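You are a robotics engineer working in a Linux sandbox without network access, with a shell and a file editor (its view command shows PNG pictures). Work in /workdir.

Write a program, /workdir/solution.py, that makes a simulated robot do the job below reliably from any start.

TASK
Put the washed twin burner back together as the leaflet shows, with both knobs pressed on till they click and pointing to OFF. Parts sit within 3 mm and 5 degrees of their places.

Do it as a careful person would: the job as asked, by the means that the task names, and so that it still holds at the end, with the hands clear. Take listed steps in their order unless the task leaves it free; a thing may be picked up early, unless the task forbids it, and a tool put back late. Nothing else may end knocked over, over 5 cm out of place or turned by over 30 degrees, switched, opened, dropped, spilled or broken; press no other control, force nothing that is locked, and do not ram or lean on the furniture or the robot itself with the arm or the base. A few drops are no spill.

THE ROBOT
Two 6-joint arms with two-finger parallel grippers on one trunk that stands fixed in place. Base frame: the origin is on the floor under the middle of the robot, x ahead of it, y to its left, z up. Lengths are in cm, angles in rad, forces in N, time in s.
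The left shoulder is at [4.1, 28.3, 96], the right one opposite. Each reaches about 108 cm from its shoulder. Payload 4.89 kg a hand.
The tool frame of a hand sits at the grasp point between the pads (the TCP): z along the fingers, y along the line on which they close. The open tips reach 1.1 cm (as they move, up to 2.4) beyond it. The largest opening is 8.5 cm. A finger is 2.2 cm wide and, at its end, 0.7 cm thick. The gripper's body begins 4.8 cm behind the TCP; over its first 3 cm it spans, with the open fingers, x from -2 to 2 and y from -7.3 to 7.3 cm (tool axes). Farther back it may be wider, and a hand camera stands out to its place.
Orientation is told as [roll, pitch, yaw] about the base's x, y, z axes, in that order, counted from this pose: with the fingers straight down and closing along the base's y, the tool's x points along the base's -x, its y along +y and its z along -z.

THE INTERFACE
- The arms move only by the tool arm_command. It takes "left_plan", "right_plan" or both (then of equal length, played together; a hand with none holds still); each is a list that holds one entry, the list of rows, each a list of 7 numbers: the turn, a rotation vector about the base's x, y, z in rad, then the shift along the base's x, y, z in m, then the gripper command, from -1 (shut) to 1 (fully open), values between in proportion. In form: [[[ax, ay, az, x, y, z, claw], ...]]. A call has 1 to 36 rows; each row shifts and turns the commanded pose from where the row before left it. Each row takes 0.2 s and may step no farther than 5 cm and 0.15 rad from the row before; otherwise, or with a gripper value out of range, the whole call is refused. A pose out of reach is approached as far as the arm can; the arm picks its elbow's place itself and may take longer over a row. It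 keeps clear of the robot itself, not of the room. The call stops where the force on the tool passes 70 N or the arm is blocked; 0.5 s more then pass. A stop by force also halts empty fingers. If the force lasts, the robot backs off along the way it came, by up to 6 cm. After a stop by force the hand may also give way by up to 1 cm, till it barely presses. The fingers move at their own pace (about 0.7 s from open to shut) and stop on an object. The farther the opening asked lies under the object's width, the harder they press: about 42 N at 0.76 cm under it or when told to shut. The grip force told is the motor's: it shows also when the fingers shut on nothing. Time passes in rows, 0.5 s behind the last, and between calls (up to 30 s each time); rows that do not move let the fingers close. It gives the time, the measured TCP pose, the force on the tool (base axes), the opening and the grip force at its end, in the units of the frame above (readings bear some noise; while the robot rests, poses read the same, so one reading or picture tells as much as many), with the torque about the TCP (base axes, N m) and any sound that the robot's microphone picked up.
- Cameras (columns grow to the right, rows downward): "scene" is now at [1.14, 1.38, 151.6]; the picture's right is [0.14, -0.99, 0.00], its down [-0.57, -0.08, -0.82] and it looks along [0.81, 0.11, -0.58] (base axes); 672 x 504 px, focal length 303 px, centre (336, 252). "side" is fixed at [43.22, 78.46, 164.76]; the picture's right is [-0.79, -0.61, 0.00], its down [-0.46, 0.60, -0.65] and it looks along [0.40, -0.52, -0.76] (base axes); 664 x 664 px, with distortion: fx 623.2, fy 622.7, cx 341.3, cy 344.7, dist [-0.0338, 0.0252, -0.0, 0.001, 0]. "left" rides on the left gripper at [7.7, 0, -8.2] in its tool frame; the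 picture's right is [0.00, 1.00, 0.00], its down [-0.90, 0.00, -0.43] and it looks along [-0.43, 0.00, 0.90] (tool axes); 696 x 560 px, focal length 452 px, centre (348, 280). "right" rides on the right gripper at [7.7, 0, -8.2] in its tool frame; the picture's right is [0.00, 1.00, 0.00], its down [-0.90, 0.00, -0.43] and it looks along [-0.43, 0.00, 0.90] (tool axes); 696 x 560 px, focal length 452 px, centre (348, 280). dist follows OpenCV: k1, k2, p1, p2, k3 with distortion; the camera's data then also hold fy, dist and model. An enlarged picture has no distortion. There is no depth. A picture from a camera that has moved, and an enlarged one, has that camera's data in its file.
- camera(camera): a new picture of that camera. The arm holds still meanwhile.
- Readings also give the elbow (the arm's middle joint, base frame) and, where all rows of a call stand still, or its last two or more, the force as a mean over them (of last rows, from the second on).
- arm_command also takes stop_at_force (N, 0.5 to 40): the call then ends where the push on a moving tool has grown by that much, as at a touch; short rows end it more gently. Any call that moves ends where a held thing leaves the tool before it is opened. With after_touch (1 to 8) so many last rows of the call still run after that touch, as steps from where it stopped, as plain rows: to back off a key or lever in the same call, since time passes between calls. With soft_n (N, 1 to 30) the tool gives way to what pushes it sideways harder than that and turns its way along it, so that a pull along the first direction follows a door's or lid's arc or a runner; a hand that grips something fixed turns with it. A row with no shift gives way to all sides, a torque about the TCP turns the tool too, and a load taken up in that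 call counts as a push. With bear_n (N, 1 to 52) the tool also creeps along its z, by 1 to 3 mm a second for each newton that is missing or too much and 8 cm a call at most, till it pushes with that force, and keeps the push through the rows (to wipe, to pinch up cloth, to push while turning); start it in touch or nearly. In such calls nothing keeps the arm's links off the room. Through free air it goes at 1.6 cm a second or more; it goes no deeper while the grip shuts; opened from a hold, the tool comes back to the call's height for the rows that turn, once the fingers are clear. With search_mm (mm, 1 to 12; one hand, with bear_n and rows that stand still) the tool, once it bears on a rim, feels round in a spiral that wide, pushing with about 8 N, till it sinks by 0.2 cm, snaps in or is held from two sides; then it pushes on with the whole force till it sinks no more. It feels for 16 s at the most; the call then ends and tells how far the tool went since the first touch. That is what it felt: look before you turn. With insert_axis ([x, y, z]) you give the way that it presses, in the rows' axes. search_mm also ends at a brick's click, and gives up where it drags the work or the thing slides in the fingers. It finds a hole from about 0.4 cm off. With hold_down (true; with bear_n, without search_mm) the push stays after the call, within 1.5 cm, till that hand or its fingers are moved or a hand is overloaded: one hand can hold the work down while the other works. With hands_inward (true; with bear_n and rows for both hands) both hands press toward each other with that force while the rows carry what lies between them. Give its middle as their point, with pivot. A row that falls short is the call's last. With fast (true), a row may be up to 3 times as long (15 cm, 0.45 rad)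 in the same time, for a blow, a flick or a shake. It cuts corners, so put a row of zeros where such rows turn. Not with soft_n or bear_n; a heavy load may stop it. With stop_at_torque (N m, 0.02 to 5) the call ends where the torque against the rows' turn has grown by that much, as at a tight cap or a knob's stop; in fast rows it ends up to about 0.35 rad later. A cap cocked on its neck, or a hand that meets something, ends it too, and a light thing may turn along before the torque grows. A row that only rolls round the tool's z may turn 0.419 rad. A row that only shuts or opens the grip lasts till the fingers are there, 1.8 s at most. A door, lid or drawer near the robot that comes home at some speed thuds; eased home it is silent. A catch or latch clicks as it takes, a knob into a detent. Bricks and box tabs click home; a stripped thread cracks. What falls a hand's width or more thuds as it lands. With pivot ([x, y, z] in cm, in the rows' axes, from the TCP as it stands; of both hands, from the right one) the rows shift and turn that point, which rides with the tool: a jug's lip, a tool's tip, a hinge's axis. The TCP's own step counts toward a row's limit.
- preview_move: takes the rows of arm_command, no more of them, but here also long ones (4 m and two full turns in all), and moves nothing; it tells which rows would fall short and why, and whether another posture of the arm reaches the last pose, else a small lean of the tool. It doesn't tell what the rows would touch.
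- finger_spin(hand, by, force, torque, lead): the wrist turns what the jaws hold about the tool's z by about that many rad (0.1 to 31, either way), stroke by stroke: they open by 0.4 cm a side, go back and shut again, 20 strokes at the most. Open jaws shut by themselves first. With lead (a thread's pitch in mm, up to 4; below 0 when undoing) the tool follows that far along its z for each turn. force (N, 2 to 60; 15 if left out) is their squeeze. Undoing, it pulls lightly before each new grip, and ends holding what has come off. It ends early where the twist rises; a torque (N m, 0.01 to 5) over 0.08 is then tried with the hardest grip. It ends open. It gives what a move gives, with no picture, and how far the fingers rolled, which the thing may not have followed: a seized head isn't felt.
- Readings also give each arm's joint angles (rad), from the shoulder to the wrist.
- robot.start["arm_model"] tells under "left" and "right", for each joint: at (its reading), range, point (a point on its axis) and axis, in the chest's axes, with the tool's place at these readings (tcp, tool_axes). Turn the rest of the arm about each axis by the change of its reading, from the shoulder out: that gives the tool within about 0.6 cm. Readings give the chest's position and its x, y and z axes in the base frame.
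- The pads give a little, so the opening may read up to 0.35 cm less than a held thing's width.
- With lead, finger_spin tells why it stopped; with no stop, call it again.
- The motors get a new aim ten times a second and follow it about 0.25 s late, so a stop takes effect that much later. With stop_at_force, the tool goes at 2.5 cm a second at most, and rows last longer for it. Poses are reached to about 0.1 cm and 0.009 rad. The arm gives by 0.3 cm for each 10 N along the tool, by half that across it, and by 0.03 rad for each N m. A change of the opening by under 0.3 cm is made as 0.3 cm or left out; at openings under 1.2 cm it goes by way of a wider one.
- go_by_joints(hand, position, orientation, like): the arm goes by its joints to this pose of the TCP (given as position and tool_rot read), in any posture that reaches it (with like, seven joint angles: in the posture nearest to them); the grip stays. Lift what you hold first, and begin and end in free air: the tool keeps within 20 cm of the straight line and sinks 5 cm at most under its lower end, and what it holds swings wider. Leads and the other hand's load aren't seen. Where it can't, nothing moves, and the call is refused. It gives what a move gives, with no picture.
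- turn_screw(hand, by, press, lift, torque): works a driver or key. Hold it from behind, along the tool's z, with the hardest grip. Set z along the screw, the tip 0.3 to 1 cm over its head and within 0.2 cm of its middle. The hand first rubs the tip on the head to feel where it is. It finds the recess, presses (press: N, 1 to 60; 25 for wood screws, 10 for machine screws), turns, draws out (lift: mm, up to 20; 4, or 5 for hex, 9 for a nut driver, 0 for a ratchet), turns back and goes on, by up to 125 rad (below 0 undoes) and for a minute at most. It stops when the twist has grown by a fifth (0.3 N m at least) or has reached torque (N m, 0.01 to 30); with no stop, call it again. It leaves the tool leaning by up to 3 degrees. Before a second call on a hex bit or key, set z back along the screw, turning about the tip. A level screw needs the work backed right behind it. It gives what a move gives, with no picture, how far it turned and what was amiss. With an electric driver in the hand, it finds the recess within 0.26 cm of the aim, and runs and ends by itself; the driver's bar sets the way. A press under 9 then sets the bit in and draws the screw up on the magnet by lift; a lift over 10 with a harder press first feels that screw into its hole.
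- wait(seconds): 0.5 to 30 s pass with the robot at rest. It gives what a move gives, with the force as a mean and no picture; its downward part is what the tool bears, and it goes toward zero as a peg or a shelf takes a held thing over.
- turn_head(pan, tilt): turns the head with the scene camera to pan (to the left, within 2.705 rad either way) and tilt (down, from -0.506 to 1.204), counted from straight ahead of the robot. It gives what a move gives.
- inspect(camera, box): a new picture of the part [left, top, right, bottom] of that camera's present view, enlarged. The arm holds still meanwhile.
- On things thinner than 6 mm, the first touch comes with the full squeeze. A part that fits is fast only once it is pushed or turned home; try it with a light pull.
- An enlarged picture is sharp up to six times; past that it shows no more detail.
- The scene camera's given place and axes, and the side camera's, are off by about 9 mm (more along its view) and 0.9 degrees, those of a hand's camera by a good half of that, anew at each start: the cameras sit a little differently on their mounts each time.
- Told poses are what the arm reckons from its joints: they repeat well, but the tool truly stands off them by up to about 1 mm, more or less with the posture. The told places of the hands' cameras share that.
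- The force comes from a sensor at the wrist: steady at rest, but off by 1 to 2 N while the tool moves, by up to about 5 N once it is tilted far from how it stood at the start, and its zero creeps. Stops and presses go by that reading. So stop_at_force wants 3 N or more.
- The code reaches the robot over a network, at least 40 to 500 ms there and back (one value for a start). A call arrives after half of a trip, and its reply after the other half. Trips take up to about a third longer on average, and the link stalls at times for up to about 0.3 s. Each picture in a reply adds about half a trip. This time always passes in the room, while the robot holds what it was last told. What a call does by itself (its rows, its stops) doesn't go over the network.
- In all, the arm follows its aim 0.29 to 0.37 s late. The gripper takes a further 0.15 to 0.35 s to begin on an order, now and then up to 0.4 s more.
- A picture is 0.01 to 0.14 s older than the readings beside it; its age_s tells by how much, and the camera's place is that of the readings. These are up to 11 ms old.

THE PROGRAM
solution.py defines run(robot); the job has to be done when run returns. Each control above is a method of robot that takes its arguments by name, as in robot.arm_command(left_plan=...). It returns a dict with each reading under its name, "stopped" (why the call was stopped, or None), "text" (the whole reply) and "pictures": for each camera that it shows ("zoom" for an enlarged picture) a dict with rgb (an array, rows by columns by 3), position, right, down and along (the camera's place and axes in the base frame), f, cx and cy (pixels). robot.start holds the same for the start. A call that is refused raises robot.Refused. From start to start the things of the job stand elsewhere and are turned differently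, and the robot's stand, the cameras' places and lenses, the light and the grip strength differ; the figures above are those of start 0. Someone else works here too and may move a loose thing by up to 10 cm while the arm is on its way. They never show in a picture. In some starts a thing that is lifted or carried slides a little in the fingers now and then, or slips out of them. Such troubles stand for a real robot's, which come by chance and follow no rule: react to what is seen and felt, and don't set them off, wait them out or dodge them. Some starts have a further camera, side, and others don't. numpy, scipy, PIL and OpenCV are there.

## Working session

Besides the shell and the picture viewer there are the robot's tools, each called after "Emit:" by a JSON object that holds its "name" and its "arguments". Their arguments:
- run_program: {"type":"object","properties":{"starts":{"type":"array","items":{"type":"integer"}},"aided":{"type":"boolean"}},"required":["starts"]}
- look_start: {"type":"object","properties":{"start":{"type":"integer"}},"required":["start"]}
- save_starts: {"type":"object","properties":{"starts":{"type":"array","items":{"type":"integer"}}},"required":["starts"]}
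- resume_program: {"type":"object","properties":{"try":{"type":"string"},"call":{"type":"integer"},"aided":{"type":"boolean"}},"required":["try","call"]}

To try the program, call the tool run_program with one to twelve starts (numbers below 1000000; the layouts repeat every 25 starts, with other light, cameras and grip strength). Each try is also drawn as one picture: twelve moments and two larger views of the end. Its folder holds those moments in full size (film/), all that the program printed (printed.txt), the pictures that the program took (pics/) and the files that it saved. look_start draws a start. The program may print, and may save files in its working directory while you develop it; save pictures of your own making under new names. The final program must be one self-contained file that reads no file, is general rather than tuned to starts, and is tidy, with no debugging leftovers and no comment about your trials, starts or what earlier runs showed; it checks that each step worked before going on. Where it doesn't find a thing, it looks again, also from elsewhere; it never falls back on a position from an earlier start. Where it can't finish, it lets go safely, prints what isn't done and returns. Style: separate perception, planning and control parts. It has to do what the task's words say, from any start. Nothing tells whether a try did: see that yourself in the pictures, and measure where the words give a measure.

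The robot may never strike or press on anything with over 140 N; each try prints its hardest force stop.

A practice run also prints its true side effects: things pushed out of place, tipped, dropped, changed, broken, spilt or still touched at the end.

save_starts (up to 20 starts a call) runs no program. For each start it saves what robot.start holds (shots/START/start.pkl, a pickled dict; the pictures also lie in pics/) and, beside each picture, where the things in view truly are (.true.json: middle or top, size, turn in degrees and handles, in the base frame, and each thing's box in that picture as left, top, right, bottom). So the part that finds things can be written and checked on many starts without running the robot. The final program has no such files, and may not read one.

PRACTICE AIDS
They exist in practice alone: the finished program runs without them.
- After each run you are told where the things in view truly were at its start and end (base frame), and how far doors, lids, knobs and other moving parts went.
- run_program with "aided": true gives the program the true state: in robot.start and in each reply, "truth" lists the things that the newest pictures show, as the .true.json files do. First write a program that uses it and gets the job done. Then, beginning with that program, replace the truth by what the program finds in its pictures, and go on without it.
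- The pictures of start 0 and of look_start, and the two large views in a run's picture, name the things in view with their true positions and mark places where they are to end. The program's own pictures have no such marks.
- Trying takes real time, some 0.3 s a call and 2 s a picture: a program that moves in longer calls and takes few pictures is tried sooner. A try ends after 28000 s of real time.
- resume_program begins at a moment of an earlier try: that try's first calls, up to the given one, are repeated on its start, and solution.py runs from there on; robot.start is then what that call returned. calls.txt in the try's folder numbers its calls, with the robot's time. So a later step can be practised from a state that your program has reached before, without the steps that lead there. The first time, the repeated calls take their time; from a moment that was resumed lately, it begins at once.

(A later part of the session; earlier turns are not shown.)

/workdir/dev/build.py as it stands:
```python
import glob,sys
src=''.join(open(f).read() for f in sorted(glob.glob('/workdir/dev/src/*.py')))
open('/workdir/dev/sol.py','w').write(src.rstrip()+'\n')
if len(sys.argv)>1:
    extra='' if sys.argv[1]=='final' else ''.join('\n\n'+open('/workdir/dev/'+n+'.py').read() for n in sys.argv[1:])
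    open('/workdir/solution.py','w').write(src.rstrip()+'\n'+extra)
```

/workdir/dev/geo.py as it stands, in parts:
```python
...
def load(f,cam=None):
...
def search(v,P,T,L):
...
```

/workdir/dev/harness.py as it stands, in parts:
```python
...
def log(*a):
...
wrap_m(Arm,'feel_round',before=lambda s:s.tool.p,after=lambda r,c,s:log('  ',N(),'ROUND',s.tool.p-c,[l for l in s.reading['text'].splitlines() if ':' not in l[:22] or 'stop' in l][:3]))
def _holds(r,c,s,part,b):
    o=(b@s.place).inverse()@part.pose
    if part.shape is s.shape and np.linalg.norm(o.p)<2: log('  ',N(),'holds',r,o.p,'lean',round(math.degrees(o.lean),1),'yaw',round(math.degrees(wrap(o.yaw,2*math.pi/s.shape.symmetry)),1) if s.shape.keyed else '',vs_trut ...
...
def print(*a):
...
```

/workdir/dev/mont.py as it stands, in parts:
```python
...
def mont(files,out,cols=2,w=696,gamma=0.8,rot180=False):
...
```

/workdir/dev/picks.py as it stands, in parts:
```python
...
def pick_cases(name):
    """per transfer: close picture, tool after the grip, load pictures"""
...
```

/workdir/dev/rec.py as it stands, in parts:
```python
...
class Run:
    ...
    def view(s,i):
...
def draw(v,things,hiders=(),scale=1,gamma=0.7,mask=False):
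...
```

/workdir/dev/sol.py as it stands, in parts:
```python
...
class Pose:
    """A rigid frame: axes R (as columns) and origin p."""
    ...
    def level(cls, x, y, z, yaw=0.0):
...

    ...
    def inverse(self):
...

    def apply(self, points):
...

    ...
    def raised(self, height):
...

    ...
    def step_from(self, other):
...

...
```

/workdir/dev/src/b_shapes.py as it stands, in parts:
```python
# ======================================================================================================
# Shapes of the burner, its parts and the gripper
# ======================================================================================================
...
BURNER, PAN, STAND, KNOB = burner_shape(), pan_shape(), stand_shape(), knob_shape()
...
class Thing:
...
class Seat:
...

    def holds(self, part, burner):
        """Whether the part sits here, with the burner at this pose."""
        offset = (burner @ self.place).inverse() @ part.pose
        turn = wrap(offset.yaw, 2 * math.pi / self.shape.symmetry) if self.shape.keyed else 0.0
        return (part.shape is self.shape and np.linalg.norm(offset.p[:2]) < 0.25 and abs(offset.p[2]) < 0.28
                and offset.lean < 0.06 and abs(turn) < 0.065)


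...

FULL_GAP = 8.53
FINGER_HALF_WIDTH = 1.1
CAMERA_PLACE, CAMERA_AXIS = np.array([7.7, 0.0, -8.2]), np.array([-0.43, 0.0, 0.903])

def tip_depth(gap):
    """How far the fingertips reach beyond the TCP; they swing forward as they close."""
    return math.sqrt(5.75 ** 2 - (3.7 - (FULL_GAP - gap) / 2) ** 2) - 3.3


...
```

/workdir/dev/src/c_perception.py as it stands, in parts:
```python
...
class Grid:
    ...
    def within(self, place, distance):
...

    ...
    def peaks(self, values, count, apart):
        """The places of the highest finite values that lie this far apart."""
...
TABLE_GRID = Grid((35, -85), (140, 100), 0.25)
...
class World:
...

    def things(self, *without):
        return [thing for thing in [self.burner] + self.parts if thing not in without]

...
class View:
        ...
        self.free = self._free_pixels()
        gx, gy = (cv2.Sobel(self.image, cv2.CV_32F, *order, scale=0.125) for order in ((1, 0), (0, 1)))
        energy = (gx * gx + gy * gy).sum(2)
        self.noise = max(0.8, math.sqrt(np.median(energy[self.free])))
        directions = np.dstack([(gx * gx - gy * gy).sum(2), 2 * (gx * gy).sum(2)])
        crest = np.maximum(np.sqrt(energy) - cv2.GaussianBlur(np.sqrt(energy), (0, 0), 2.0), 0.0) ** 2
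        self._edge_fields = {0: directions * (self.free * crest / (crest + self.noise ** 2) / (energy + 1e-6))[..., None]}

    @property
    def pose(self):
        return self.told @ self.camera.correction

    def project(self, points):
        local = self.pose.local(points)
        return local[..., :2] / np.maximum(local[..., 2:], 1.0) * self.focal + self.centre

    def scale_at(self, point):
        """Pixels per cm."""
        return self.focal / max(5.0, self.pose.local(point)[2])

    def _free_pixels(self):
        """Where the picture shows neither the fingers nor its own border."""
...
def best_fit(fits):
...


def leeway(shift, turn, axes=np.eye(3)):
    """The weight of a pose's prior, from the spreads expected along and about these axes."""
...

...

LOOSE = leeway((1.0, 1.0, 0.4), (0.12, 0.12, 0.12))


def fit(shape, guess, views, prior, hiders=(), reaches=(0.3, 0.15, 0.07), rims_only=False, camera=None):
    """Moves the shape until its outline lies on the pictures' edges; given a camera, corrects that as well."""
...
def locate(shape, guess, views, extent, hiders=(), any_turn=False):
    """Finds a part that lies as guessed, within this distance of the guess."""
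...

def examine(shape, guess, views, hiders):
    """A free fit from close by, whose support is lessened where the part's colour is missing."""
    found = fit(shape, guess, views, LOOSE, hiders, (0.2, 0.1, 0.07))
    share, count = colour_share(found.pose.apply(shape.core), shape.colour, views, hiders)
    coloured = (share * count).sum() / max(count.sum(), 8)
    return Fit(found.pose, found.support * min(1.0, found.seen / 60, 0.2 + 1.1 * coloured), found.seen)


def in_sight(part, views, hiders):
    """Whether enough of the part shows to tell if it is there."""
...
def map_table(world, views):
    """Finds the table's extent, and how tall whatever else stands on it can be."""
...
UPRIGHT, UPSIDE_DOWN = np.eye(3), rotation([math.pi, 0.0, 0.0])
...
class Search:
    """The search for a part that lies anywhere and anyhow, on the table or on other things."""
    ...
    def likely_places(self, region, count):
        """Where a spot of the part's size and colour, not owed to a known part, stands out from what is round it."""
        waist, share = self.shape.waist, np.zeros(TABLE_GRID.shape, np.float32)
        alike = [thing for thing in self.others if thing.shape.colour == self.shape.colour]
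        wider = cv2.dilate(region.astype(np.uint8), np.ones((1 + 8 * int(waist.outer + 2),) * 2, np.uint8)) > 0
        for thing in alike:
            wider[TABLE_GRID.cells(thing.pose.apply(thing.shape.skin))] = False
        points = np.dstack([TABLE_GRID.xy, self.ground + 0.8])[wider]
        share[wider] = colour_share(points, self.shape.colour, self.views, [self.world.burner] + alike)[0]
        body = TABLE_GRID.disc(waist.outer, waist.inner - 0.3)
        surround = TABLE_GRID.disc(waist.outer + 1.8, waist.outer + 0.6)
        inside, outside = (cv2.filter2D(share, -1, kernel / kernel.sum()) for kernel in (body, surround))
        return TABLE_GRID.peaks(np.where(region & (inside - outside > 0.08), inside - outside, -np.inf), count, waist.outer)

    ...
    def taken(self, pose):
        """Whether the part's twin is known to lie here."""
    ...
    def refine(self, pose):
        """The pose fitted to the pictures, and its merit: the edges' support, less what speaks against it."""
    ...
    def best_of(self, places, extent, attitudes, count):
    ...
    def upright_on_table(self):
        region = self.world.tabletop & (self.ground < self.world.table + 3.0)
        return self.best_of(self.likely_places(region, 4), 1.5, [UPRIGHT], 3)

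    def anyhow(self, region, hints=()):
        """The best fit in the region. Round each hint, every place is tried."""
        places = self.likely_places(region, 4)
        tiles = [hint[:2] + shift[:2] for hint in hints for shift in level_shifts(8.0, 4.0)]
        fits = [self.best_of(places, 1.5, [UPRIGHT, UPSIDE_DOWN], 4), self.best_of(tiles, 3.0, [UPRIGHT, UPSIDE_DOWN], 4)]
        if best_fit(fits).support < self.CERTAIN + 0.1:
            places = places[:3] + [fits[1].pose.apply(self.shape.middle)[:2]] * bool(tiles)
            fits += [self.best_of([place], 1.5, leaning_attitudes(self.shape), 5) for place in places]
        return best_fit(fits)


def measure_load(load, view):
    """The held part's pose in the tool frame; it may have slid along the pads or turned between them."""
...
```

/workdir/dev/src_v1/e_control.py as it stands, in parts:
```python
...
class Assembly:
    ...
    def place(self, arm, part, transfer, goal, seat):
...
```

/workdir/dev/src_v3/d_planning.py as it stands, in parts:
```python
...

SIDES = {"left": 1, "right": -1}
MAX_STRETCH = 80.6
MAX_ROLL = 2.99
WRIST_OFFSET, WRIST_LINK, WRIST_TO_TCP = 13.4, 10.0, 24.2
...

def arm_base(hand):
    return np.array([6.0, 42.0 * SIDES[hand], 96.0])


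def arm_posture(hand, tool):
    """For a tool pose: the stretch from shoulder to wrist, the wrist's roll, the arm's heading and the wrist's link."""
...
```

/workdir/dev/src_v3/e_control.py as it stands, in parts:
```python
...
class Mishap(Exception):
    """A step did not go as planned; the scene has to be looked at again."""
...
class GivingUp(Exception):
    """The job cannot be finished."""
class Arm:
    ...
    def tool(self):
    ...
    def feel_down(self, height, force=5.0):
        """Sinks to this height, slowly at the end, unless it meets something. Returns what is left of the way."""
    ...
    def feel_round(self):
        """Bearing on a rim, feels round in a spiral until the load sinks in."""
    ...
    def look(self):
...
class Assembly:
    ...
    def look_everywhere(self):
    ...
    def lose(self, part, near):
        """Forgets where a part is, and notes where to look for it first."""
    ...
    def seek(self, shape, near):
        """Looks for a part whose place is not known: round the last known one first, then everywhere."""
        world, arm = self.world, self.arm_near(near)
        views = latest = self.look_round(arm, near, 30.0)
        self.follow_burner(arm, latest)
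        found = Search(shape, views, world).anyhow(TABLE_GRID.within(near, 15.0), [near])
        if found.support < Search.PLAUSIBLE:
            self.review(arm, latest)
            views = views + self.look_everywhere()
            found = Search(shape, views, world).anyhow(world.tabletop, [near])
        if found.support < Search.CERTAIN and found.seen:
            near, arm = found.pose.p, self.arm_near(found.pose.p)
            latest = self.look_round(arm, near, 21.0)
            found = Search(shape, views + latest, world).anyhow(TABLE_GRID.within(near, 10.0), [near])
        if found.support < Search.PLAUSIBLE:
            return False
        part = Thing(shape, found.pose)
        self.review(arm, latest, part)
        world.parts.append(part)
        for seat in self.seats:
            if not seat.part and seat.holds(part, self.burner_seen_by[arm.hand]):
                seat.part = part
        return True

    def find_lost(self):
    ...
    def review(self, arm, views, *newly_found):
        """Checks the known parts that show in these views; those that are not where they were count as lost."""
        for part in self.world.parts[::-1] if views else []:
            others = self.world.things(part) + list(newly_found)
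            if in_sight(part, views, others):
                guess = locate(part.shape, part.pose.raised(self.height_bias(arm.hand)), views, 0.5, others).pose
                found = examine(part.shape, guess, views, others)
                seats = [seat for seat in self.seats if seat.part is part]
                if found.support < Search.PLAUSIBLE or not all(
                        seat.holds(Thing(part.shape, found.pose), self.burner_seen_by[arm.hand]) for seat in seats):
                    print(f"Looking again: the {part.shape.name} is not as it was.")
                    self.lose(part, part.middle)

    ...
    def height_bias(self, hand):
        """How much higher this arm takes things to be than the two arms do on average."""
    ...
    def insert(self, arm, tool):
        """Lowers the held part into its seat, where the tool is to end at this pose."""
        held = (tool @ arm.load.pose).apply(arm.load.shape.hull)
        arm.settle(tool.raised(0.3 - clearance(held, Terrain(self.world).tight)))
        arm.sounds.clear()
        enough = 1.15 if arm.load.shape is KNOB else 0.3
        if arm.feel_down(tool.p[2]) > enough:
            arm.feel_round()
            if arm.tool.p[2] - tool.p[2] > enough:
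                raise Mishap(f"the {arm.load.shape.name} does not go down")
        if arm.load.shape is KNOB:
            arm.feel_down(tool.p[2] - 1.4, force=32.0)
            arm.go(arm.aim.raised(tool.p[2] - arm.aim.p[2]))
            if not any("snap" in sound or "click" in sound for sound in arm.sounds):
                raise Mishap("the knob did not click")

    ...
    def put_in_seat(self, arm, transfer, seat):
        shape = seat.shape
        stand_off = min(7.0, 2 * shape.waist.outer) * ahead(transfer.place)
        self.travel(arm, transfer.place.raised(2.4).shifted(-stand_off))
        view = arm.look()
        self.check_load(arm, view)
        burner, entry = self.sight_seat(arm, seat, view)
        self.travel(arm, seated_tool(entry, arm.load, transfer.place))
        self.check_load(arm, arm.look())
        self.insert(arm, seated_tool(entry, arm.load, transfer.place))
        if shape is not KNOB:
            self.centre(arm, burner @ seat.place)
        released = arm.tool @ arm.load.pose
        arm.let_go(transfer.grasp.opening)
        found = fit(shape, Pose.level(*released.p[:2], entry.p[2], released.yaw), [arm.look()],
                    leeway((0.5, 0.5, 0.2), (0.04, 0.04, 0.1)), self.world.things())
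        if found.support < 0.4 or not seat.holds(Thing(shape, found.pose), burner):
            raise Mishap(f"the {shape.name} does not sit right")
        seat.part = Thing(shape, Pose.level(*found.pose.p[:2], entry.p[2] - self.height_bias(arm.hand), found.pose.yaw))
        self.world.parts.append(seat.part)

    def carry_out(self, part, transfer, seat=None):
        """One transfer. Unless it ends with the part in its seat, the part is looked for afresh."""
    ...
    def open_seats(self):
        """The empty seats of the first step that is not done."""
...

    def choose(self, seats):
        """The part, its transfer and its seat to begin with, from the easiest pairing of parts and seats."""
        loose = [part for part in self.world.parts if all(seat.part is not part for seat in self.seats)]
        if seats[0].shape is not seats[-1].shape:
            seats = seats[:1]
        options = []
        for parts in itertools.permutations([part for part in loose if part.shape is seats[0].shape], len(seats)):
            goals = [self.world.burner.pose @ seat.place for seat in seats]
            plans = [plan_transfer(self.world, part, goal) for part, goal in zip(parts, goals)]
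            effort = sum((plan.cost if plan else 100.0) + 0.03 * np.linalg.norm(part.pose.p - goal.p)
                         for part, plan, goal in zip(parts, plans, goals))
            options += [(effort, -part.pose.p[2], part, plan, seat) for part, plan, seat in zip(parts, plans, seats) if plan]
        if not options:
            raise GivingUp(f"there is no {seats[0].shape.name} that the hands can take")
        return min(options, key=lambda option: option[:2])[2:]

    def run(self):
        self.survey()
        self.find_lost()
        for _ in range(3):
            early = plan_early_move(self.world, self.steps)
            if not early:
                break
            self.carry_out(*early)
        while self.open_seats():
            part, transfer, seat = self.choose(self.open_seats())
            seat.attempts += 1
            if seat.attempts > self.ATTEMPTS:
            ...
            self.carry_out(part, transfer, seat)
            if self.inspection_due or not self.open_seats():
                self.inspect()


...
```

```bash
cd /workdir/dev; python3 - <<'E'
def sub(p,*pairs):
    s=open(p).read()
    for a,b in pairs:
        assert s.count(a)==1,(p,a,s.count(a)); s=s.replace(a,b)
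    open(p,'w').write(s)
sub('src/b_shapes.py',
('''    def holds(self, part, burner):
        """Whether the part sits here, with the burner at this pose."""''','''    def holds(self, part, burner, slack=1.0):
        """Whether the part sits here, with the burner at this pose; the slack widens the limits."""'''),
('''        return (part.shape is self.shape and np.linalg.norm(offset.p[:2]) < 0.25 and abs(offset.p[2]) < 0.28
                and offset.lean < 0.06 and abs(turn) < 0.065)''','''        errors = np.linalg.norm(offset.p[:2]) / 0.25, abs(offset.p[2]) / 0.28, offset.lean / 0.06, abs(turn) / 0.065
        return part.shape is self.shape and max(errors) < slack'''))
sub('src/c_perception.py',
('''LOOSE = leeway((1.0, 1.0, 0.4), (0.12, 0.12, 0.12))
''','''LOOSE = leeway((1.0, 1.0, 0.4), (0.12, 0.12, 0.12))
SEATED = leeway((0.5, 0.5, 0.2), (0.04, 0.04, 0.1))
'''),
('''def examine(shape, guess, views, hiders):''','''def examine(shape, guess, views, hiders, prior=LOOSE):'''),
('''    found = fit(shape, guess, views, LOOSE, hiders, (0.2, 0.1, 0.07))''','''    found = fit(shape, guess, views, prior, hiders, (0.2, 0.1, 0.07))'''),
('''        return TABLE_GRID.peaks(np.where(region & (inside - outside > 0.08), inside - outside, -np.inf), count, waist.outer)''',
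'''        merit = np.where(region & (inside - outside > 0.08), (inside - outside) * (1.0 - outside) ** 2, -np.inf)
        return TABLE_GRID.peaks(merit, count, waist.outer)'''),
('''        region = self.world.tabletop & (self.ground < self.world.table + 3.0)
        return self.best_of(self.likely_places(region, 4), 1.5, [UPRIGHT], 3)''','''        region = self.world.workspace & (self.ground < self.world.table + 3.0)
        return self.best_of(self.likely_places(region, 8), 1.5, [UPRIGHT], 3)'''),
('''        places = self.likely_places(region, 4)
''','''        places = self.likely_places(region, 6)
'''),
('''    def things(self, *without):''','''    @property
    def workspace(self):
        """The part of the table that the hands can get to."""
        return self.tabletop & (TABLE_GRID.within(arm_base("left"), 112.0) | TABLE_GRID.within(arm_base("right"), 112.0))

    def things(self, *without):'''))
sub('src/d_planning.py',
('''SIDES = {"left": 1, "right": -1}
''',''),
('''def arm_base(hand):
    return np.array([6.0, 42.0 * SIDES[hand], 96.0])


''',''))
sub('src/b_shapes.py',
('''FULL_GAP = 8.53
''','''SIDES = {"left": 1, "right": -1}
FULL_GAP = 8.53
'''),
('''def tip_depth(gap):''','''def arm_base(hand):
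    return np.array([6.0, 42.0 * SIDES[hand], 96.0])


def tip_depth(gap):'''),
('# Shapes of the burner, its parts and the gripper','# Shapes of the burner, its parts and the robot'))
sub('src/e_control.py',
('''        found = Search(shape, views, world).anyhow(TABLE_GRID.within(near, 15.0), [near])
''','''        search = Search(shape, views, world)
        seats = [self.burner_seen_by[arm.hand] @ seat.place for seat in self.seats if seat.shape is shape and not seat.part]
        found = best_fit([search.anyhow(TABLE_GRID.within(near, 15.0), [near])]
                         + [search.refine(place) for place in seats if math.dist(place.p[:2], near[:2]) < 3.0])
'''),
('''.anyhow(world.tabletop, [near])''','''.anyhow(world.workspace, [near])'''),
('''        for part in self.world.parts[::-1] if views else []:
            others = self.world.things(part) + list(newly_found)
            if in_sight(part, views, others):
                guess = locate(part.shape, part.pose.raised(self.height_bias(arm.hand)), views, 0.5, others).pose
                found = examine(part.shape, guess, views, others)
                seats = [seat for seat in self.seats if seat.part is part]
                if found.support < Search.PLAUSIBLE or not all(
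                        seat.holds(Thing(part.shape, found.pose), self.burner_seen_by[arm.hand]) for seat in seats):
''','''        known = self.world.things() + list(newly_found)
        for part in self.world.parts[::-1] if views else []:
            others, seats = [thing for thing in known if thing is not part], [s for s in self.seats if s.part is part]
            if in_sight(part, views, others):
                guess = locate(part.shape, part.pose.raised(self.height_bias(arm.hand)), views, 0.5, others).pose
                found = examine(part.shape, guess, views, others, SEATED if seats else LOOSE)
                if found.support < Search.PLAUSIBLE or not all(
                        seat.holds(Thing(part.shape, found.pose), self.burner_seen_by[arm.hand], 1.25) for seat in seats):
'''),
('''        enough = 1.15 if arm.load.shape is KNOB else 0.3
        if arm.feel_down(tool.p[2]) > enough:
            arm.feel_round()
            if arm.tool.p[2] - tool.p[2] > enough:
                raise Mishap(f"the {arm.load.shape.name} does not go down")
        if arm.load.shape is KNOB:
''','''        if arm.feel_down(tool.p[2]) > (0.6 if shape is KNOB else 0.4):
            arm.feel_round()
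            if arm.tool.p[2] - tool.p[2] > (1.1 if shape is KNOB else 0.5 if shape.small else 0.7):
                raise Mishap(f"the {shape.name} does not go down")
        if shape is KNOB:
'''),
('''        held = (tool @ arm.load.pose).apply(arm.load.shape.hull)
''','''        shape = arm.load.shape
        held = (tool @ arm.load.pose).apply(shape.hull)
'''),
('''        found = fit(shape, Pose.level(*released.p[:2], entry.p[2], released.yaw), [arm.look()],
                    leeway((0.5, 0.5, 0.2), (0.04, 0.04, 0.1)), self.world.things())
''','''        found = fit(shape, Pose.level(*released.p[:2], entry.p[2], released.yaw), [arm.look()], SEATED, self.world.things())
'''),
('''    def choose(self, seats):
        """The part, its transfer and its seat to begin with, from the easiest pairing of parts and seats."""
        loose = [part for part in self.world.parts if all(seat.part is not part for seat in self.seats)]
''','''    def loose_parts(self, shape):
        return [part for part in self.world.parts if part.shape is shape and all(s.part is not part for s in self.seats)]

    def choose(self, seats):
        """The part, its transfer and its seat to begin with, from the easiest pairing; None if no part can be taken."""
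'''),
('''itertools.permutations([part for part in loose if part.shape is seats[0].shape], len(seats))''','''itertools.permutations(self.loose_parts(seats[0].shape), len(seats))'''),
('''        if not options:
            raise GivingUp(f"there is no {seats[0].shape.name} that the hands can take")
        return min(options, key=lambda option: option[:2])[2:]
''','''        return min(options, key=lambda option: option[:2])[2:] if options else None

    def look_afresh(self, shape):
        """Maps the table again, and searches it for the loose parts of this shape."""
        views = self.look_everywhere()
        for part in self.loose_parts(shape):
            found = Search(shape, views, self.world, part).anyhow(self.world.workspace)
            self.lose(part, found.pose.p if found.support > Search.PLAUSIBLE else part.middle)
        self.find_lost()
        map_table(self.world, views)
'''),
('''            part, transfer, seat = self.choose(self.open_seats())
''','''            shape, choice = self.open_seats()[0].shape, self.choose(self.open_seats())
            if not choice:
                self.look_afresh(shape)
                choice = self.open_seats() and self.choose(self.open_seats())
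            if not choice:
                raise GivingUp(f"there is no {shape.name} that the hands can take")
            part, transfer, seat = choice
'''))
sub('harness.py',("def _holds(r,c,s,part,b):","def _holds(r,c,s,part,b,*a):"))
E
python3 build.py; python3 t8.py 011_start14 011_start24 011_start10 011_start3 011_start13
```

```text
011_start14 0.96 0.84 0.91 0.81 0.86 0.98 0.95 0.96 0.89 0.86 0.95 0.93 t 31
011_start24 0.86 0.78 0.86 0.83 0.83 0.79 0.88 0.93 0.90 0.79 0.85!(knob [-0.21 -0.23 -0.02] lean 0 yaw -5) 0.81 t 34
011_start10 0.94 0.84 0.92 0.92 0.96 0.97 0.96 0.96 0.92 0.88 0.95 0.92 t 36
011_start3 0.98 0.81 0.95 0.89 0.89 0.87 0.96 0.97 0.96 0.86 0.93 0.84 t 36
011_start13 0.97 0.95 0.84 0.93 0.92 0.94 0.87 0.89 0.91 0.88 0.95 0.92 t 36
```

```bash
cd /workdir/dev; cat > ed.py <<'E'
def sub(p,*pairs):
    p='/workdir/dev/'+p; s=open(p).read()
    for a,b in pairs:
        assert s.count(a)==1,(p,a,s.count(a)); s=s.replace(a,b)
    open(p,'w').write(s)
E
python3 - <<'E'
from ed import sub
s=open('src/e_control.py').read()
a=s.index('            shape, choice = self.open_seats()[0].shape'); b=s.index('            if self.inspection_due or not self.open_seats():')
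sub('src/e_control.py',(s[a:b],'''            part, transfer, seat = self.choose(self.open_seats())
            seat.attempts += 1 if transfer else 4
            if seat.attempts > self.ATTEMPTS:
                raise GivingUp(f"the {seat.shape.name} " + ("does not get into its place" if transfer else "cannot be taken"))
            if transfer:
                self.carry_out(part, transfer, seat)
            else:
                self.look_afresh(seat.shape)
'''),
('''from the easiest pairing; None if no part can be taken."""''','''from the easiest pairing; no transfer if there is none."""'''),
('''[2:] if options else None
''','''[2:] if options else (None, None, seats[0])
'''))
E
python3 build.py truthlib harness; python3 -c "import ast;ast.parse(open('/workdir/solution.py').read())"
```

```text
(no output)
```

Emit:
{"name": "run_program", "arguments": {"starts": [0,1,2,9,15,16,17,18,19,20,21,22], "aided": true}}

```text
start 0: the program ran to its end; ended at 797 s after 304 calls; force stops 0; side effects: none; picture: runs/012_start0/film.png
truly, at the start (base frame, cm): twin burner middle [87.9, 7.9, 78.7], turned -86.0 degrees; drip pan middle [68.5, 48.8, 75.0], turned 47.0 degrees; large burner head middle [68.0, 29.9, 75.4], turned 4.0 degrees; large flame ring middle [65.8, 6.1, 74.6], turned 19.0 degrees; large burner cap middle [87.7, 39.1, 74.7], turned -99.0 degrees; round pan stand middle [105.3, 45.6, 76.4], turned 105.0 degrees; drip pan middle [68.1, -29.8, 75.0], turned -124.0 degrees; small burner head middle [67.6, -8.9, 75.4], turned 92.0 degrees; small flame ring middle [67.2, 14.5, 74.6], turned 20.0 degrees; small burner cap middle [85.8, -25.5, 74.7], turned -37.0 degrees; round pan stand middle [99.4, -30.8, 76.4], turned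 178.0 degrees; burner knob middle [67.8, 22.0, 75.4], turned -105.0 degrees; burner knob middle [69.1, -2.2, 75.4], turned -70.0 degrees
truly, at the end (base frame, cm): twin burner middle [87.9, 7.9, 78.7], turned -86.0 degrees; drip pan middle [89.7, 19.3, 80.8], turned 22.0 degrees; large burner head middle [90.6, 19.4, 82.0], turned -88.0 degrees; large flame ring middle [89.7, 19.3, 83.4], turned -54.0 degrees; large burner cap middle [89.8, 19.2, 84.2], turned 93.0 degrees; round pan stand middle [89.8, 19.2, 83.4], turned -176.0 degrees; drip pan middle [91.2, -3.0, 80.8], turned -178.0 degrees; small burner head middle [92.5, -2.9, 82.0], turned -86.0 degrees; small flame ring middle [91.2, -3.0, 83.4], turned 154.0 degrees; small burner cap middle [91.2, -3.1, 84.2], turned -59.0 degrees; round pan stand middle [91.2, -3.0, 83.4], turned -86.0 degrees; burner knob middle [78.7, 11.8, 82.7], turned -87.0 degrees; burner knob middle [79.3, 2.8, 82.7], turned -86.0 degrees
#163 SAY Looking again: the large burner cap does not go down. | tcp [89.97, 20.62, 86.94] [52.02, -50.06, 110
#303 SAY The burner is assembled. | tcp [77.65, 4.63, 100.35] [51.96, -50.03, 109.86]
calls 304 real 1781 cpu 123

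start 1: the program ran to its end; ended at 802 s after 303 calls; force stops 0; side effects: none; picture: runs/012_start1/film.png
truly, at the start (base frame, cm): twin burner middle [91.1, 20.1, 78.7], turned -88.0 degrees; drip pan middle [71.4, 57.4, 75.0], turned -142.0 degrees; large burner head middle [70.1, 39.5, 75.4], turned 1.0 degrees; large flame ring middle [72.6, 15.5, 74.6], turned -90.0 degrees; large burner cap middle [88.0, 50.9, 74.7], turned -99.0 degrees; round pan stand middle [102.0, 53.5, 76.4], turned -90.0 degrees; drip pan middle [72.0, -19.8, 75.0], turned 68.0 degrees; small burner head middle [69.9, -3.1, 75.4], turned -174.0 degrees; small flame ring middle [73.4, 24.5, 74.6], turned -81.0 degrees; small burner cap middle [87.7, -7.8, 74.7], turned -120.0 degrees; round pan stand middle [104.4, -21.2, 76.4], turned -109.0 degrees; burner knob middle [74.1, 31.7, 75.4], turned -116.0 degrees; burner knob middle [69.4, 5.3, 75.4], turned -66.0 degrees
truly, at the end (base frame, cm): twin burner middle [91.1, 20.1, 78.7], turned -88.0 degrees; drip pan middle [93.5, 31.5, 80.8], turned -160.0 degrees; large burner head middle [94.2, 31.5, 82.0], turned -88.0 degrees; large flame ring middle [93.4, 31.5, 83.4], turned 157.0 degrees; large burner cap middle [71.4, 14.2, 74.7], turned 38.0 degrees; round pan stand middle [102.0, 53.5, 76.4], turned -90.0 degrees; drip pan middle [94.1, 9.1, 80.8], turned 146.0 degrees; small burner head middle [95.1, 9.1, 82.0], turned -89.0 degrees; small flame ring middle [94.0, 9.1, 83.4], turned 176.0 degrees; small burner cap middle [87.7, -7.8, 74.7], turned -120.0 degrees; round pan stand middle [104.4, -21.2, 76.4], turned -109.0 degrees; burner knob middle [74.1, 31.7, 75.4], turned -116.0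 degrees; burner knob middle [69.4, 5.3, 75.4], turned -66.0 degrees
#92 SAY Looking again: the small burner head is not where it was. | tcp [69.54, -1.7, 83.09] [52.03, -49.91, 1
#302 SAY Stopped: the large burner cap does not get into its place. Not in place: large burner cap, small burn
calls 303 real 1721 cpu 169

start 2: the simulator could not run this start; take another

start 9: the simulator could not run this start; take another

start 15: the program ran to its end; ended at 813 s after 304 calls; force stops 0; side effects: none; picture: runs/012_start15/film.png
truly, at the start (base frame, cm): twin burner middle [88.2, 14.5, 78.7], turned -90.0 degrees; drip pan middle [82.2, 56.2, 75.0], turned -85.0 degrees; large burner head middle [66.0, 36.3, 75.4], turned 9.0 degrees; large flame ring middle [66.8, 10.3, 74.6], turned -94.0 degrees; large burner cap middle [92.3, 41.8, 74.7], turned -85.0 degrees; round pan stand middle [109.8, 53.8, 76.4], turned -120.0 degrees; drip pan middle [81.2, -32.0, 75.0], turned -141.0 degrees; small burner head middle [68.1, -3.7, 75.4], turned 102.0 degrees; small flame ring middle [70.5, 18.6, 74.6], turned -5.0 degrees; small burner cap middle [78.8, -12.1, 74.7], turned -78.0 degrees; round pan stand middle [104.9, -18.4, 76.4], turned -86.0 degrees; burner knob middle [71.0, 25.3, 75.4], turned -124.0 degrees; burner knob middle [70.3, 2.6, 75.4], turned -92.0 degrees
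truly, at the end (base frame, cm): twin burner middle [88.2, 14.5, 78.7], turned -90.0 degrees; drip pan middle [90.9, 25.8, 80.8], turned -106.0 degrees; large burner head middle [91.7, 25.7, 82.0], turned -89.0 degrees; large flame ring middle [90.9, 25.7, 83.4], turned 14.0 degrees; large burner cap middle [90.8, 25.7, 84.2], turned -82.0 degrees; round pan stand middle [90.9, 25.8, 83.4], turned 180.0 degrees; drip pan middle [90.8, 3.5, 80.8], turned 169.0 degrees; small burner head middle [92.0, 3.3, 82.0], turned -90.0 degrees; small flame ring middle [90.9, 3.3, 83.4], turned -110.0 degrees; small burner cap middle [90.9, 3.4, 84.2], turned -144.0 degrees; round pan stand middle [90.9, 3.5, 83.4], turned -90.0 degrees; burner knob middle [79.3, 19.0, 82.7], turned -90.0 degrees; burner knob middle [79.3, 10.1, 82.7], turned -90.0 degrees
#114 SAY Looking again: the large flame ring has moved. | tcp [66.73, 10.05, 76.38] [51.99, -49.96, 109.96]
#168 SAY Looking again: the large burner cap slipped out of the fingers. | tcp [92.28, 42.14, 86.0] [51.99, -4
#303 SAY The burner is assembled. | tcp [79.93, 9.39, 100.39] [51.99, -49.94, 109.88]
calls 304 real 1768 cpu 128

start 16: the simulator could not run this start; take another

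start 17: the simulator could not run this start; take another

start 18: the program ran to its end; ended at 826 s after 310 calls; force stops 0; side effects: none; picture: runs/012_start18/film.png
truly, at the start (base frame, cm): twin burner middle [88.7, 10.7, 78.7], turned 87.0 degrees; drip pan middle [69.6, 44.3, 75.0], turned -84.0 degrees; large burner head middle [66.8, 29.7, 75.4], turned -144.0 degrees; large flame ring middle [67.4, 1.5, 74.6], turned 140.0 degrees; large burner cap middle [101.1, 40.2, 74.7], turned -27.0 degrees; round pan stand middle [91.0, 56.1, 76.4], turned 163.0 degrees; drip pan middle [75.2, -39.2, 75.0], turned 132.0 degrees; small burner head middle [68.8, -8.9, 75.4], turned 177.0 degrees; small flame ring middle [64.8, 11.8, 74.6], turned -167.0 degrees; small burner cap middle [88.3, -16.9, 74.7], turned -85.0 degrees; round pan stand middle [100.9, -34.7, 76.4], turned -41.0 degrees; burner knob middle [71.4, 20.1, 75.4], turned -83.0 degrees; burner knob middle [77.5, -17.3, 75.4], turned 37.0 degrees
truly, at the end (base frame, cm): twin burner middle [88.7, 10.7, 78.7], turned 87.0 degrees; drip pan middle [86.7, 22.0, 80.8], turned -99.0 degrees; large burner head middle [84.6, -0.4, 82.0], turned 89.0 degrees; large flame ring middle [85.3, -0.4, 83.4], turned -45.0 degrees; large burner cap middle [85.4, -0.4, 84.2], turned -76.0 degrees; round pan stand middle [86.7, 22.1, 83.4], turned -93.0 degrees; drip pan middle [85.3, -0.4, 80.8], turned 147.0 degrees; small burner head middle [85.5, 22.1, 82.0], turned 87.0 degrees; small flame ring middle [86.6, 22.0, 83.4], turned -83.0 degrees; small burner cap middle [86.5, 22.0, 84.2], turned -132.0 degrees; round pan stand middle [85.3, -0.3, 83.4], turned -3.0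 degrees; burner knob middle [97.3, 5.7, 82.7], turned 87.0 degrees; burner knob middle [97.8, 14.6, 82.7], turned 87.0 degrees
#76 SAY Looking again: the large burner head has moved. | tcp [66.62, 30.33, 76.78] [51.99, -49.96, 110.01]
#309 SAY The burner is assembled. | tcp [85.3, 20.28, 100.08] [51.98, -49.95, 110.03]
calls 310 real 1798 cpu 153

start 19: the program ran to its end; ended at 825 s after 315 calls; force stops 0; side effects: none; picture: runs/012_start19/film.png
truly, at the start (base frame, cm): twin burner middle [86.4, 14.5, 78.7], turned -92.0 degrees; drip pan middle [71.5, 48.6, 75.0], turned 91.0 degrees; large burner head middle [66.1, 34.5, 75.4], turned 2.0 degrees; large flame ring middle [67.6, 5.5, 74.6], turned -93.0 degrees; large burner cap middle [98.3, 45.7, 74.7], turned 170.0 degrees; round pan stand middle [90.2, 60.3, 76.4], turned 8.0 degrees; drip pan middle [77.1, -28.6, 75.0], turned 1.0 degrees; small burner head middle [72.2, -15.7, 75.4], turned 23.0 degrees; small flame ring middle [67.1, 16.7, 74.6], turned -145.0 degrees; small burner cap middle [82.3, -15.2, 74.7], turned -23.0 degrees; round pan stand middle [98.4, -23.2, 76.4], turned 51.0 degrees; burner knob middle [67.5, 25.7, 75.4], turned -117.0 degrees; burner knob middle [65.6, -1.4, 75.4], turned -93.0 degrees
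truly, at the end (base frame, cm): twin burner middle [86.4, 14.5, 78.7], turned -92.0 degrees; drip pan middle [89.5, 25.6, 80.8], turned 67.0 degrees; large burner head middle [90.2, 25.6, 82.0], turned -92.0 degrees; large flame ring middle [89.4, 25.6, 83.4], turned 38.0 degrees; large burner cap middle [89.4, 25.7, 84.2], turned 128.0 degrees; round pan stand middle [89.5, 25.6, 83.4], turned 89.0 degrees; drip pan middle [88.8, 3.1, 80.8], turned -48.0 degrees; small burner head middle [89.9, 3.2, 82.0], turned -91.0 degrees; small flame ring middle [88.7, 3.2, 83.4], turned 72.0 degrees; small burner cap middle [88.7, 3.2, 84.2], turned -89.0 degrees; round pan stand middle [88.8, 3.1, 83.4], turned 88.0 degrees; burner knob middle [77.7, 19.2, 82.7], turned -92.0 degrees; burner knob middle [77.4, 10.3, 82.7], turned -92.0 degrees
#121 SAY Looking again: the large flame ring slipped out of the fingers. | tcp [67.93, 6.27, 80.11] [52.07, -5
#212 SAY Looking again: the pan stand slipped out of the fingers. | tcp [84.09, 54.76, 82.38] [52.01, -49.95, 
#314 SAY The burner is assembled. | tcp [79.52, 8.59, 100.35] [52.02, -49.95, 110.0]
calls 315 real 1789 cpu 132

start 20: the program ran to its end; ended at 1036 s after 353 calls; force stops 0; side effects: none; picture: runs/012_start20/film.png
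truly, at the start (base frame, cm): twin burner middle [86.6, 15.0, 78.7], turned -90.0 degrees; drip pan middle [75.0, 56.1, 75.0], turned 162.0 degrees; large burner head middle [68.8, 40.9, 75.4], turned -169.0 degrees; large flame ring middle [68.8, 11.4, 74.6], turned 93.0 degrees; large burner cap middle [104.8, 27.6, 74.7], turned 11.0 degrees; round pan stand middle [96.9, 59.9, 76.4], turned 100.0 degrees; drip pan middle [69.0, -20.3, 75.0], turned -62.0 degrees; small burner head middle [65.3, -4.7, 75.4], turned 10.0 degrees; small flame ring middle [65.7, 18.7, 74.6], turned 9.0 degrees; small burner cap middle [84.9, -15.6, 74.7], turned -104.0 degrees; round pan stand middle [92.4, -29.6, 76.4], turned -80.0 degrees; burner knob middle [67.8, 29.6, 75.4], turned -105.0 degrees; burner knob middle [69.6, 3.3, 75.4], turned -66.0 degrees
truly, at the end (base frame, cm): twin burner middle [86.6, 15.0, 78.7], turned -90.0 degrees; drip pan middle [89.3, 26.2, 80.8], turned 142.0 degrees; large burner head middle [90.0, 26.1, 82.0], turned -90.0 degrees; large flame ring middle [89.3, 26.0, 83.4], turned -161.0 degrees; large burner cap middle [66.5, 12.1, 74.7], turned -158.0 degrees; round pan stand middle [96.9, 59.9, 76.4], turned 100.0 degrees; drip pan middle [89.3, 3.8, 80.8], turned -1.0 degrees; small burner head middle [90.5, 3.7, 82.0], turned -88.0 degrees; small flame ring middle [89.3, 3.7, 83.4], turned -61.0 degrees; small burner cap middle [84.9, -15.6, 74.7], turned -104.0 degrees; round pan stand middle [92.4, -29.6, 76.4], turned -80.0 degrees; burner knob middle [67.8, 29.6, 75.4], turned -105.0 degrees; burner knob middle [69.6, 3.3, 75.4], turned -66.0 degrees
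#90 SAY Looking again: the large burner head is not where it was. | tcp [68.88, 41.81, 82.97] [52.02, -49.98, 
#139 SAY Looking again: the large flame ring slipped out of the fingers. | tcp [68.44, 11.52, 84.83] [52.02, -
#352 SAY Stopped: the large burner cap does not get into its place. Not in place: large burner cap, small burn
calls 353 real 1922 cpu 170

start 21: the program ran to its end; ended at 703 s after 295 calls; force stops 0; side effects: none; picture: runs/012_start21/film.png
truly, at the start (base frame, cm): twin burner middle [88.1, 15.6, 78.7], turned -90.0 degrees; drip pan middle [70.4, 48.4, 75.0], turned -90.0 degrees; large burner head middle [69.7, 33.1, 75.4], turned 7.0 degrees; large flame ring middle [64.3, 12.3, 74.6], turned -53.0 degrees; large burner cap middle [86.9, 44.4, 74.7], turned -91.0 degrees; round pan stand middle [89.4, 60.8, 76.4], turned 91.0 degrees; drip pan middle [70.5, -23.1, 75.0], turned -126.0 degrees; small burner head middle [68.7, -6.4, 75.4], turned 168.0 degrees; small flame ring middle [69.9, 20.6, 74.6], turned -85.0 degrees; small burner cap middle [97.2, -10.9, 74.7], turned 116.0 degrees; round pan stand middle [102.3, -27.3, 76.4], turned 62.0 degrees; burner knob middle [75.4, 59.7, 75.4], turned -94.0 degrees; burner knob middle [70.0, 1.9, 75.4], turned -60.0 degrees
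truly, at the end (base frame, cm): twin burner middle [88.1, 15.6, 78.7], turned -90.0 degrees; drip pan middle [90.8, 26.8, 80.8], turned -112.0 degrees; large burner head middle [91.6, 26.7, 82.0], turned -90.0 degrees; large flame ring middle [90.8, 26.7, 83.4], turned 57.0 degrees; large burner cap middle [90.8, 26.7, 84.2], turned -66.0 degrees; round pan stand middle [90.9, 26.8, 83.4], turned 180.0 degrees; drip pan middle [90.7, 4.4, 80.8], turned -96.0 degrees; small burner head middle [92.0, 4.4, 82.0], turned -90.0 degrees; small flame ring middle [90.8, 4.4, 83.4], turned 160.0 degrees; small burner cap middle [90.8, 4.5, 84.2], turned 112.0 degrees; round pan stand middle [90.6, 4.5, 83.4], turned 90.0 degrees; burner knob middle [79.2, 20.1, 82.7], turned -90.0 degrees; burner knob middle [79.2, 11.1, 82.7], turned -90.0 degrees
#63 SAY Looking again: the drip pan slipped out of the fingers. | tcp [90.55, 14.59, 89.35] [52.09, -49.88, 10
#294 SAY The burner is assembled. | tcp [80.25, 10.11, 100.4] [51.92, -50.0, 110.14]
calls 295 real 1677 cpu 124

start 22: the program ran to its end; ended at 752 s after 308 calls; force stops 0; side effects: none; picture: runs/012_start22/film.png
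truly, at the start (base frame, cm): twin burner middle [92.3, 15.7, 78.7], turned -91.0 degrees; drip pan middle [76.5, 53.0, 75.0], turned 130.0 degrees; large burner head middle [70.4, 36.2, 75.4], turned 171.0 degrees; large flame ring middle [72.6, 10.5, 74.6], turned -90.0 degrees; large burner cap middle [92.1, 42.5, 74.7], turned -94.0 degrees; round pan stand middle [100.0, 57.8, 76.4], turned -1.0 degrees; drip pan middle [75.0, -18.3, 75.0], turned -98.0 degrees; small burner head middle [74.0, -4.0, 75.4], turned -63.0 degrees; small flame ring middle [74.4, 18.5, 74.6], turned 16.0 degrees; small burner cap middle [103.2, -13.2, 74.7], turned 86.0 degrees; round pan stand middle [94.6, -28.7, 76.4], turned -91.0 degrees; burner knob middle [69.7, 27.3, 75.4], turned -80.0 degrees; burner knob middle [74.7, 3.4, 75.4], turned -62.0 degrees
truly, at the end (base frame, cm): twin burner middle [92.3, 15.7, 78.7], turned -91.0 degrees; drip pan middle [95.1, 26.9, 80.8], turned 134.0 degrees; large burner head middle [95.9, 26.8, 82.0], turned -91.0 degrees; large flame ring middle [95.0, 26.8, 83.4], turned -107.0 degrees; large burner cap middle [95.0, 26.8, 84.2], turned -76.0 degrees; round pan stand middle [95.0, 26.8, 83.4], turned 89.0 degrees; drip pan middle [94.8, 4.5, 80.8], turned -33.0 degrees; small burner head middle [95.9, 4.4, 82.0], turned -91.0 degrees; small flame ring middle [94.7, 4.3, 83.4], turned -60.0 degrees; small burner cap middle [94.7, 4.4, 84.2], turned -5.0 degrees; round pan stand middle [95.0, 4.5, 83.4], turned 1.0 degrees; burner knob middle [83.4, 20.3, 82.7], turned -91.0 degrees; burner knob middle [83.3, 11.3, 82.7], turned -91.0 degrees
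#161 SAY Looking again: the small burner cap slipped out of the fingers. | tcp [51.97, 49.92, 109.98] [98.8, -
#269 SAY Looking again: the knob does not sit right. | tcp [82.83, 11.23, 89.66] [52.06, -49.82, 110.0]
#307 SAY The burner is assembled. | tcp [80.98, 11.6, 100.4] [52.07, -49.83, 110.01]
calls 308 real 1749 cpu 142
```

```bash
cd /workdir/runs; cat > /workdir/dev/lg.sh <<'E'
#!/bin/bash
# lg.sh run from to : compact log between two call numbers
awk -v a=$2 -v b=$3 '{ if (match($0,/#[0-9]+/)) { n=substr($0,RSTART+1,RLENGTH-1)+0 } if (n>=a && n<=b) print }' /workdir/runs/$1/log.txt | sed -E 's/ +/ /g; s/D,q.*cost/cost/; s/gap ([0-9.]+) /g\1 /; s/\| tcp.*//; s/\["left joints.*//; s/\["right joints.*//; s/\[ /[/g; s/ \]/]/g; s/stopped in row.*/STOP/; s/burner //; s/flame //' | cut -c1-${4:-150}
E
chmod +x /workdir/dev/lg.sh; grep -n "PICK large flame\|PICK large burner cap" 012_start1/log.txt | cut -c1-60 | head -3; /workdir/dev/lg.sh 012_start1 125 185 | grep -v "small" | head -44
```

```text
62:#116 PICK large flame ring left tilt 0.45 0.45 D,q [56.43
85:#158 PICK large burner cap left tilt 0.15 0.15 D,q [7.536
93:#174 PICK large burner cap left tilt 0.0 0.05 D,q [59.64 
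 #126 load d [0.11 -0.084 0.002 -0.003 -0.007 -0.012] sup 0.97 205 g5.75 err [-0.01 -0.04 0.1] tilt 0
 #126 locate large head d [-0.117 0.015 0.044] sup 0.98 198 err [-0.03 -0.02 0.09] yaw -0.5 tilt 0
 #126 seat d [-0.117 0.015 0.]
 #128 load d [0.016 -0.001 -0.013 0. 0.003 -0.] sup 0.97 205 g5.75 err [0.01 -0.02 0.15] tilt 0
 #132 settle n 4 err [-0.01 -0.001 -0.002] rot [-0.001 -0.003 -0.006]
 #133 down left 0.1 F [0.7, 0.9, 2.9] 
 #134 centre [0.08 0.02 0.] [-0.3, 0.5, 4.9] 
 #137 holds True [-0.094 -0.04 0.128] lean 1.8 yaw err [0.04 -0.07 0.18] tilt 0
 #142 down left -0.08 F [0.1, 1.7, -1.0] 
 #147 load d [0.095 -0.033 -0.021 -0.002 -0.004 -0.] sup 0.97 160 g4.35 err [-0.02 -0.09 0.16] tilt 0
 #147 seat d [-0.079 0.032 0.]
 #149 load d [-0.006 -0.002 -0.008 -0. -0.007 0.001] sup 0.96 159 g4.35 err [-0.03 -0.08 0.11] tilt 0
 #154 settle n 5 err [0.032 0.024 -0.016] rot [0.002 0.001 -0.003]
 #155 down left 0.12 F [0.9, 0.9, 4.7] 
 #158 holds True [-0.1 -0.141 0.123] lean 1.1 yaw err [-0.06 -0.06 0.18] tilt 0
#158 PICK large cap left tilt 0.15 0.15 cost 20.0 RELAY at [88. 50.8 73.9]
 #160 locate large cap d [-0.046 -0.02 -0.001] sup 0.95 102 err [-0.04 -0.09 0.05] tilt 0
 #162 down left -0.03 F [0.1, -0.6, 0.7] 
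 #163 locate large cap d [-0.025 0.028 0.004] sup 0.94 102 err [-0.07 -0.06 0.05] tilt 0
 #166 down left 0.1 F [-0.7, -1.2, 2.4] 
 #174 search large cap merit 0.97 311 mid [71.12 14.3 74.97] lean 4 cpu 2 [([71.2, 14.3, 74.7], -134.0, 0)]
 #174 review knob merit 0.92 671 err [-0.06 0.01 -0.03] yaw -3.3 tilt 0
 #174 review knob merit 0.86 689 err [0.03 -0.09 -0.01] yaw 0.1 tilt 0
#174 PICK large cap left tilt 0.0 0.05 cost 20.1 RELAY at [71.2 14.3 74.]
 #176 locate large cap d [-0.151 0.136 -0.017] sup 0.85 101 err [-0.18 0.09 0.09] tilt 0
 #178 down left -0.02 F [0.9, -0.1, 0.7] 
 #179 locate large cap d [-0.101 0.074 -0.005] sup 0.73 103 err [-0.28 0.16 0.09] tilt 0
 #182 down left 0.19 F [0.6, -0.2, 0.0] STOP
```

```bash
cd /workdir/runs; for s in 1 20 0 22; do grep " calib " 012_start$s/log.txt | sed -E 's/.*sup/sup/' | tr '\n' ' '; echo; done; /workdir/dev/lg.sh 012_start0 150 165 | grep -v "locate" | head -12; /workdir/dev/lg.sh 012_start22 258 285 | grep -v "locate\|review" | head -16
```

```text
sup 0.98 err [-0.01 -0.03  0.05] yaw -0.5 tilt 0 sup 0.92 err [ 0.07 -0.06 -0.2 ] yaw -0.5 tilt 0 
sup 0.95 err [-0.   -0.15  0.15] yaw 0.0 tilt 0 sup 0.97 err [ 0.16 -0.11 -0.12] yaw -0.2 tilt 0 
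sup 0.96 err [-0.03 -0.03 -0.07] yaw -0.1 tilt 0 sup 0.98 err [-0.08 -0.05 -0.08] yaw 0.0 tilt 0 
sup 0.99 err [-0.05 -0.06  0.  ] yaw 0.3 tilt 0 sup 0.95 err [ 0.07 -0.04  0.02] yaw 0.4 tilt 0 
 #153 down left 0.05 F [0.1, 0.1, -0.6] 
 #157 load d [-0.011 -0.109 -0.068 -0. -0.018 -0.] sup 0.91 74 g5.81 err [0.01 -0.08 0.04] tilt 0
 #157 seat d [-0.016 -0.017 0.]
 #159 load d [1.473e+00 5.300e-02 -2.710e-01 1.000e-03 9.800e-02 2.000e-03] sup 0.68 72 g5.81 err [-0.19 -1.26 0.96] tilt 1
 #161 settle n 2 err [0.022 0.022 0.524] rot [-0.005 -0.003 0.008]
 #162 down left 1.42 F [0.7, -1.6, 1.1] STOP
 #163 ROUND [-0.02 0.05 0.01] 
#163 SAY Looking again: the large cap does not go down. 
 #165 down left 0.16 F [-1.2, -1.1, 7.4] 
 #260 load d [0.074 -0.114 0.065 -0.012 0.012 0.009] sup 0.97 195 g3.56 err [-0. 0.04 -0.04] yaw -0.1 tilt 0
 #260 seat d [0.043 0.05 -0.003]
 #262 load d [0.009 0.004 -0.005 -0.002 0.001 0.001] sup 0.94 195 g3.56 err [0.01 0.03 -0.03] yaw 0.2 tilt 0
 #263 settle n 1 err [0.017 0.009 0.029] rot [-0. -0.005 -0.004]
 #264 down left 0.1 F [-1.0, 0.4, 2.3] 
 #265 None ['heard: snap']
 #265 down left 1.08 F [-3.2, 4.9, 20.9] ['heard: snap']
 #269 holds False [-0.027 -0.008 -0.003] lean 0.4 yaw -5.0 err [0.01 -0.01 -0.01] yaw 0.4 tilt 0
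#269 SAY Looking again: the knob does not sit right. 
 #277 search knob merit 0.98 701 mid [83.31 11.28 81.96] lean 0 cpu 10 [([83.4, 20.3, 82.7], -91.0, 0), ([83.3, 11.3, 82.7], -96.0, 0)]
 #277 holds True [0.01 -0.007 0.071] lean 0.3 yaw -0.5 err [0.01 -0.06 0.07] yaw -0.1 tilt 0
 #277 holds True [0.118 0.141 0.031] lean 0.2 yaw 1.8 err [-0. 0.02 0.03] yaw 0.1 tilt 0
 #277 holds True [-0.025 -0.022 0.003] lean 0.3 yaw 0.6 err [0.04 0.01 0.01] yaw -0.1 tilt 0
 #277 holds True [0.06 -0.053 0.048] lean 0.8 yaw err [-0.04 -0.05 0.05] tilt 0
 #277 holds True [0.073 -0.133 -0.01] lean 0.4 yaw err [-0.06 0.04 -0.] tilt 0
 #277 holds True [-0.107 -0.027 0.061] lean 0.5 yaw err [-0.01 0.02 0.09] tilt 0
```

```bash
cd /workdir/dev; cat > t25.py <<'E'
from picks import *
ims=[]
for a in sys.argv[1:]:
    n,i=a.split(':'); i=int(i); c=[c for c in pick_cases(n) if i in c['loads']][0]; r=c['run']; shape=c['truth'].shape
    v=r.view(c['close']); close=locate(shape,c['truth'].pose.raised(c['bias']),[v],0.6,[],any_turn=not shape.keyed)
    load=c['tool'].inverse()@close.pose
    for k in c['loads']:
        v=r.view(k); s=fit(shape,v.tool@load,[v],SEATED,reaches=(0.12,0.08,0.06)); f=measure_load(Thing(shape,load),v); t=Thing(shape,v.tool@f.pose)
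        print(a,k,'near',round(s.support,2),'best',round(f.support,2),f.pose.step_from(load),v.gap); load=f.pose
        u=v.project(t.middle).astype(int); R=int(v.scale_at(t.middle)*t.shape.radius*1.6)
        im=draw(v,[t],scale=2,gamma=0.55); ims.append(cv2.resize(im[max(0,2*(u[1]-R)):2*(u[1]+R),max(0,2*(u[0]-R)):2*(u[0]+R)],(480,480),interpolation=cv2.INTER_AREA))
mont(ims,'/workdir/view/m.png',2,480,1.0)
E
python3 t25.py 012_start0:159
```

```text
012_start0:159 157 near 0.91 best 0.91 [-0.   -0.11 -0.07  0.   -0.02  0.  ] 5.81
012_start0:159 159 near 0.43 best 0.68 [ 1.48  0.05 -0.26  0.    0.11  0.  ] 5.81
```

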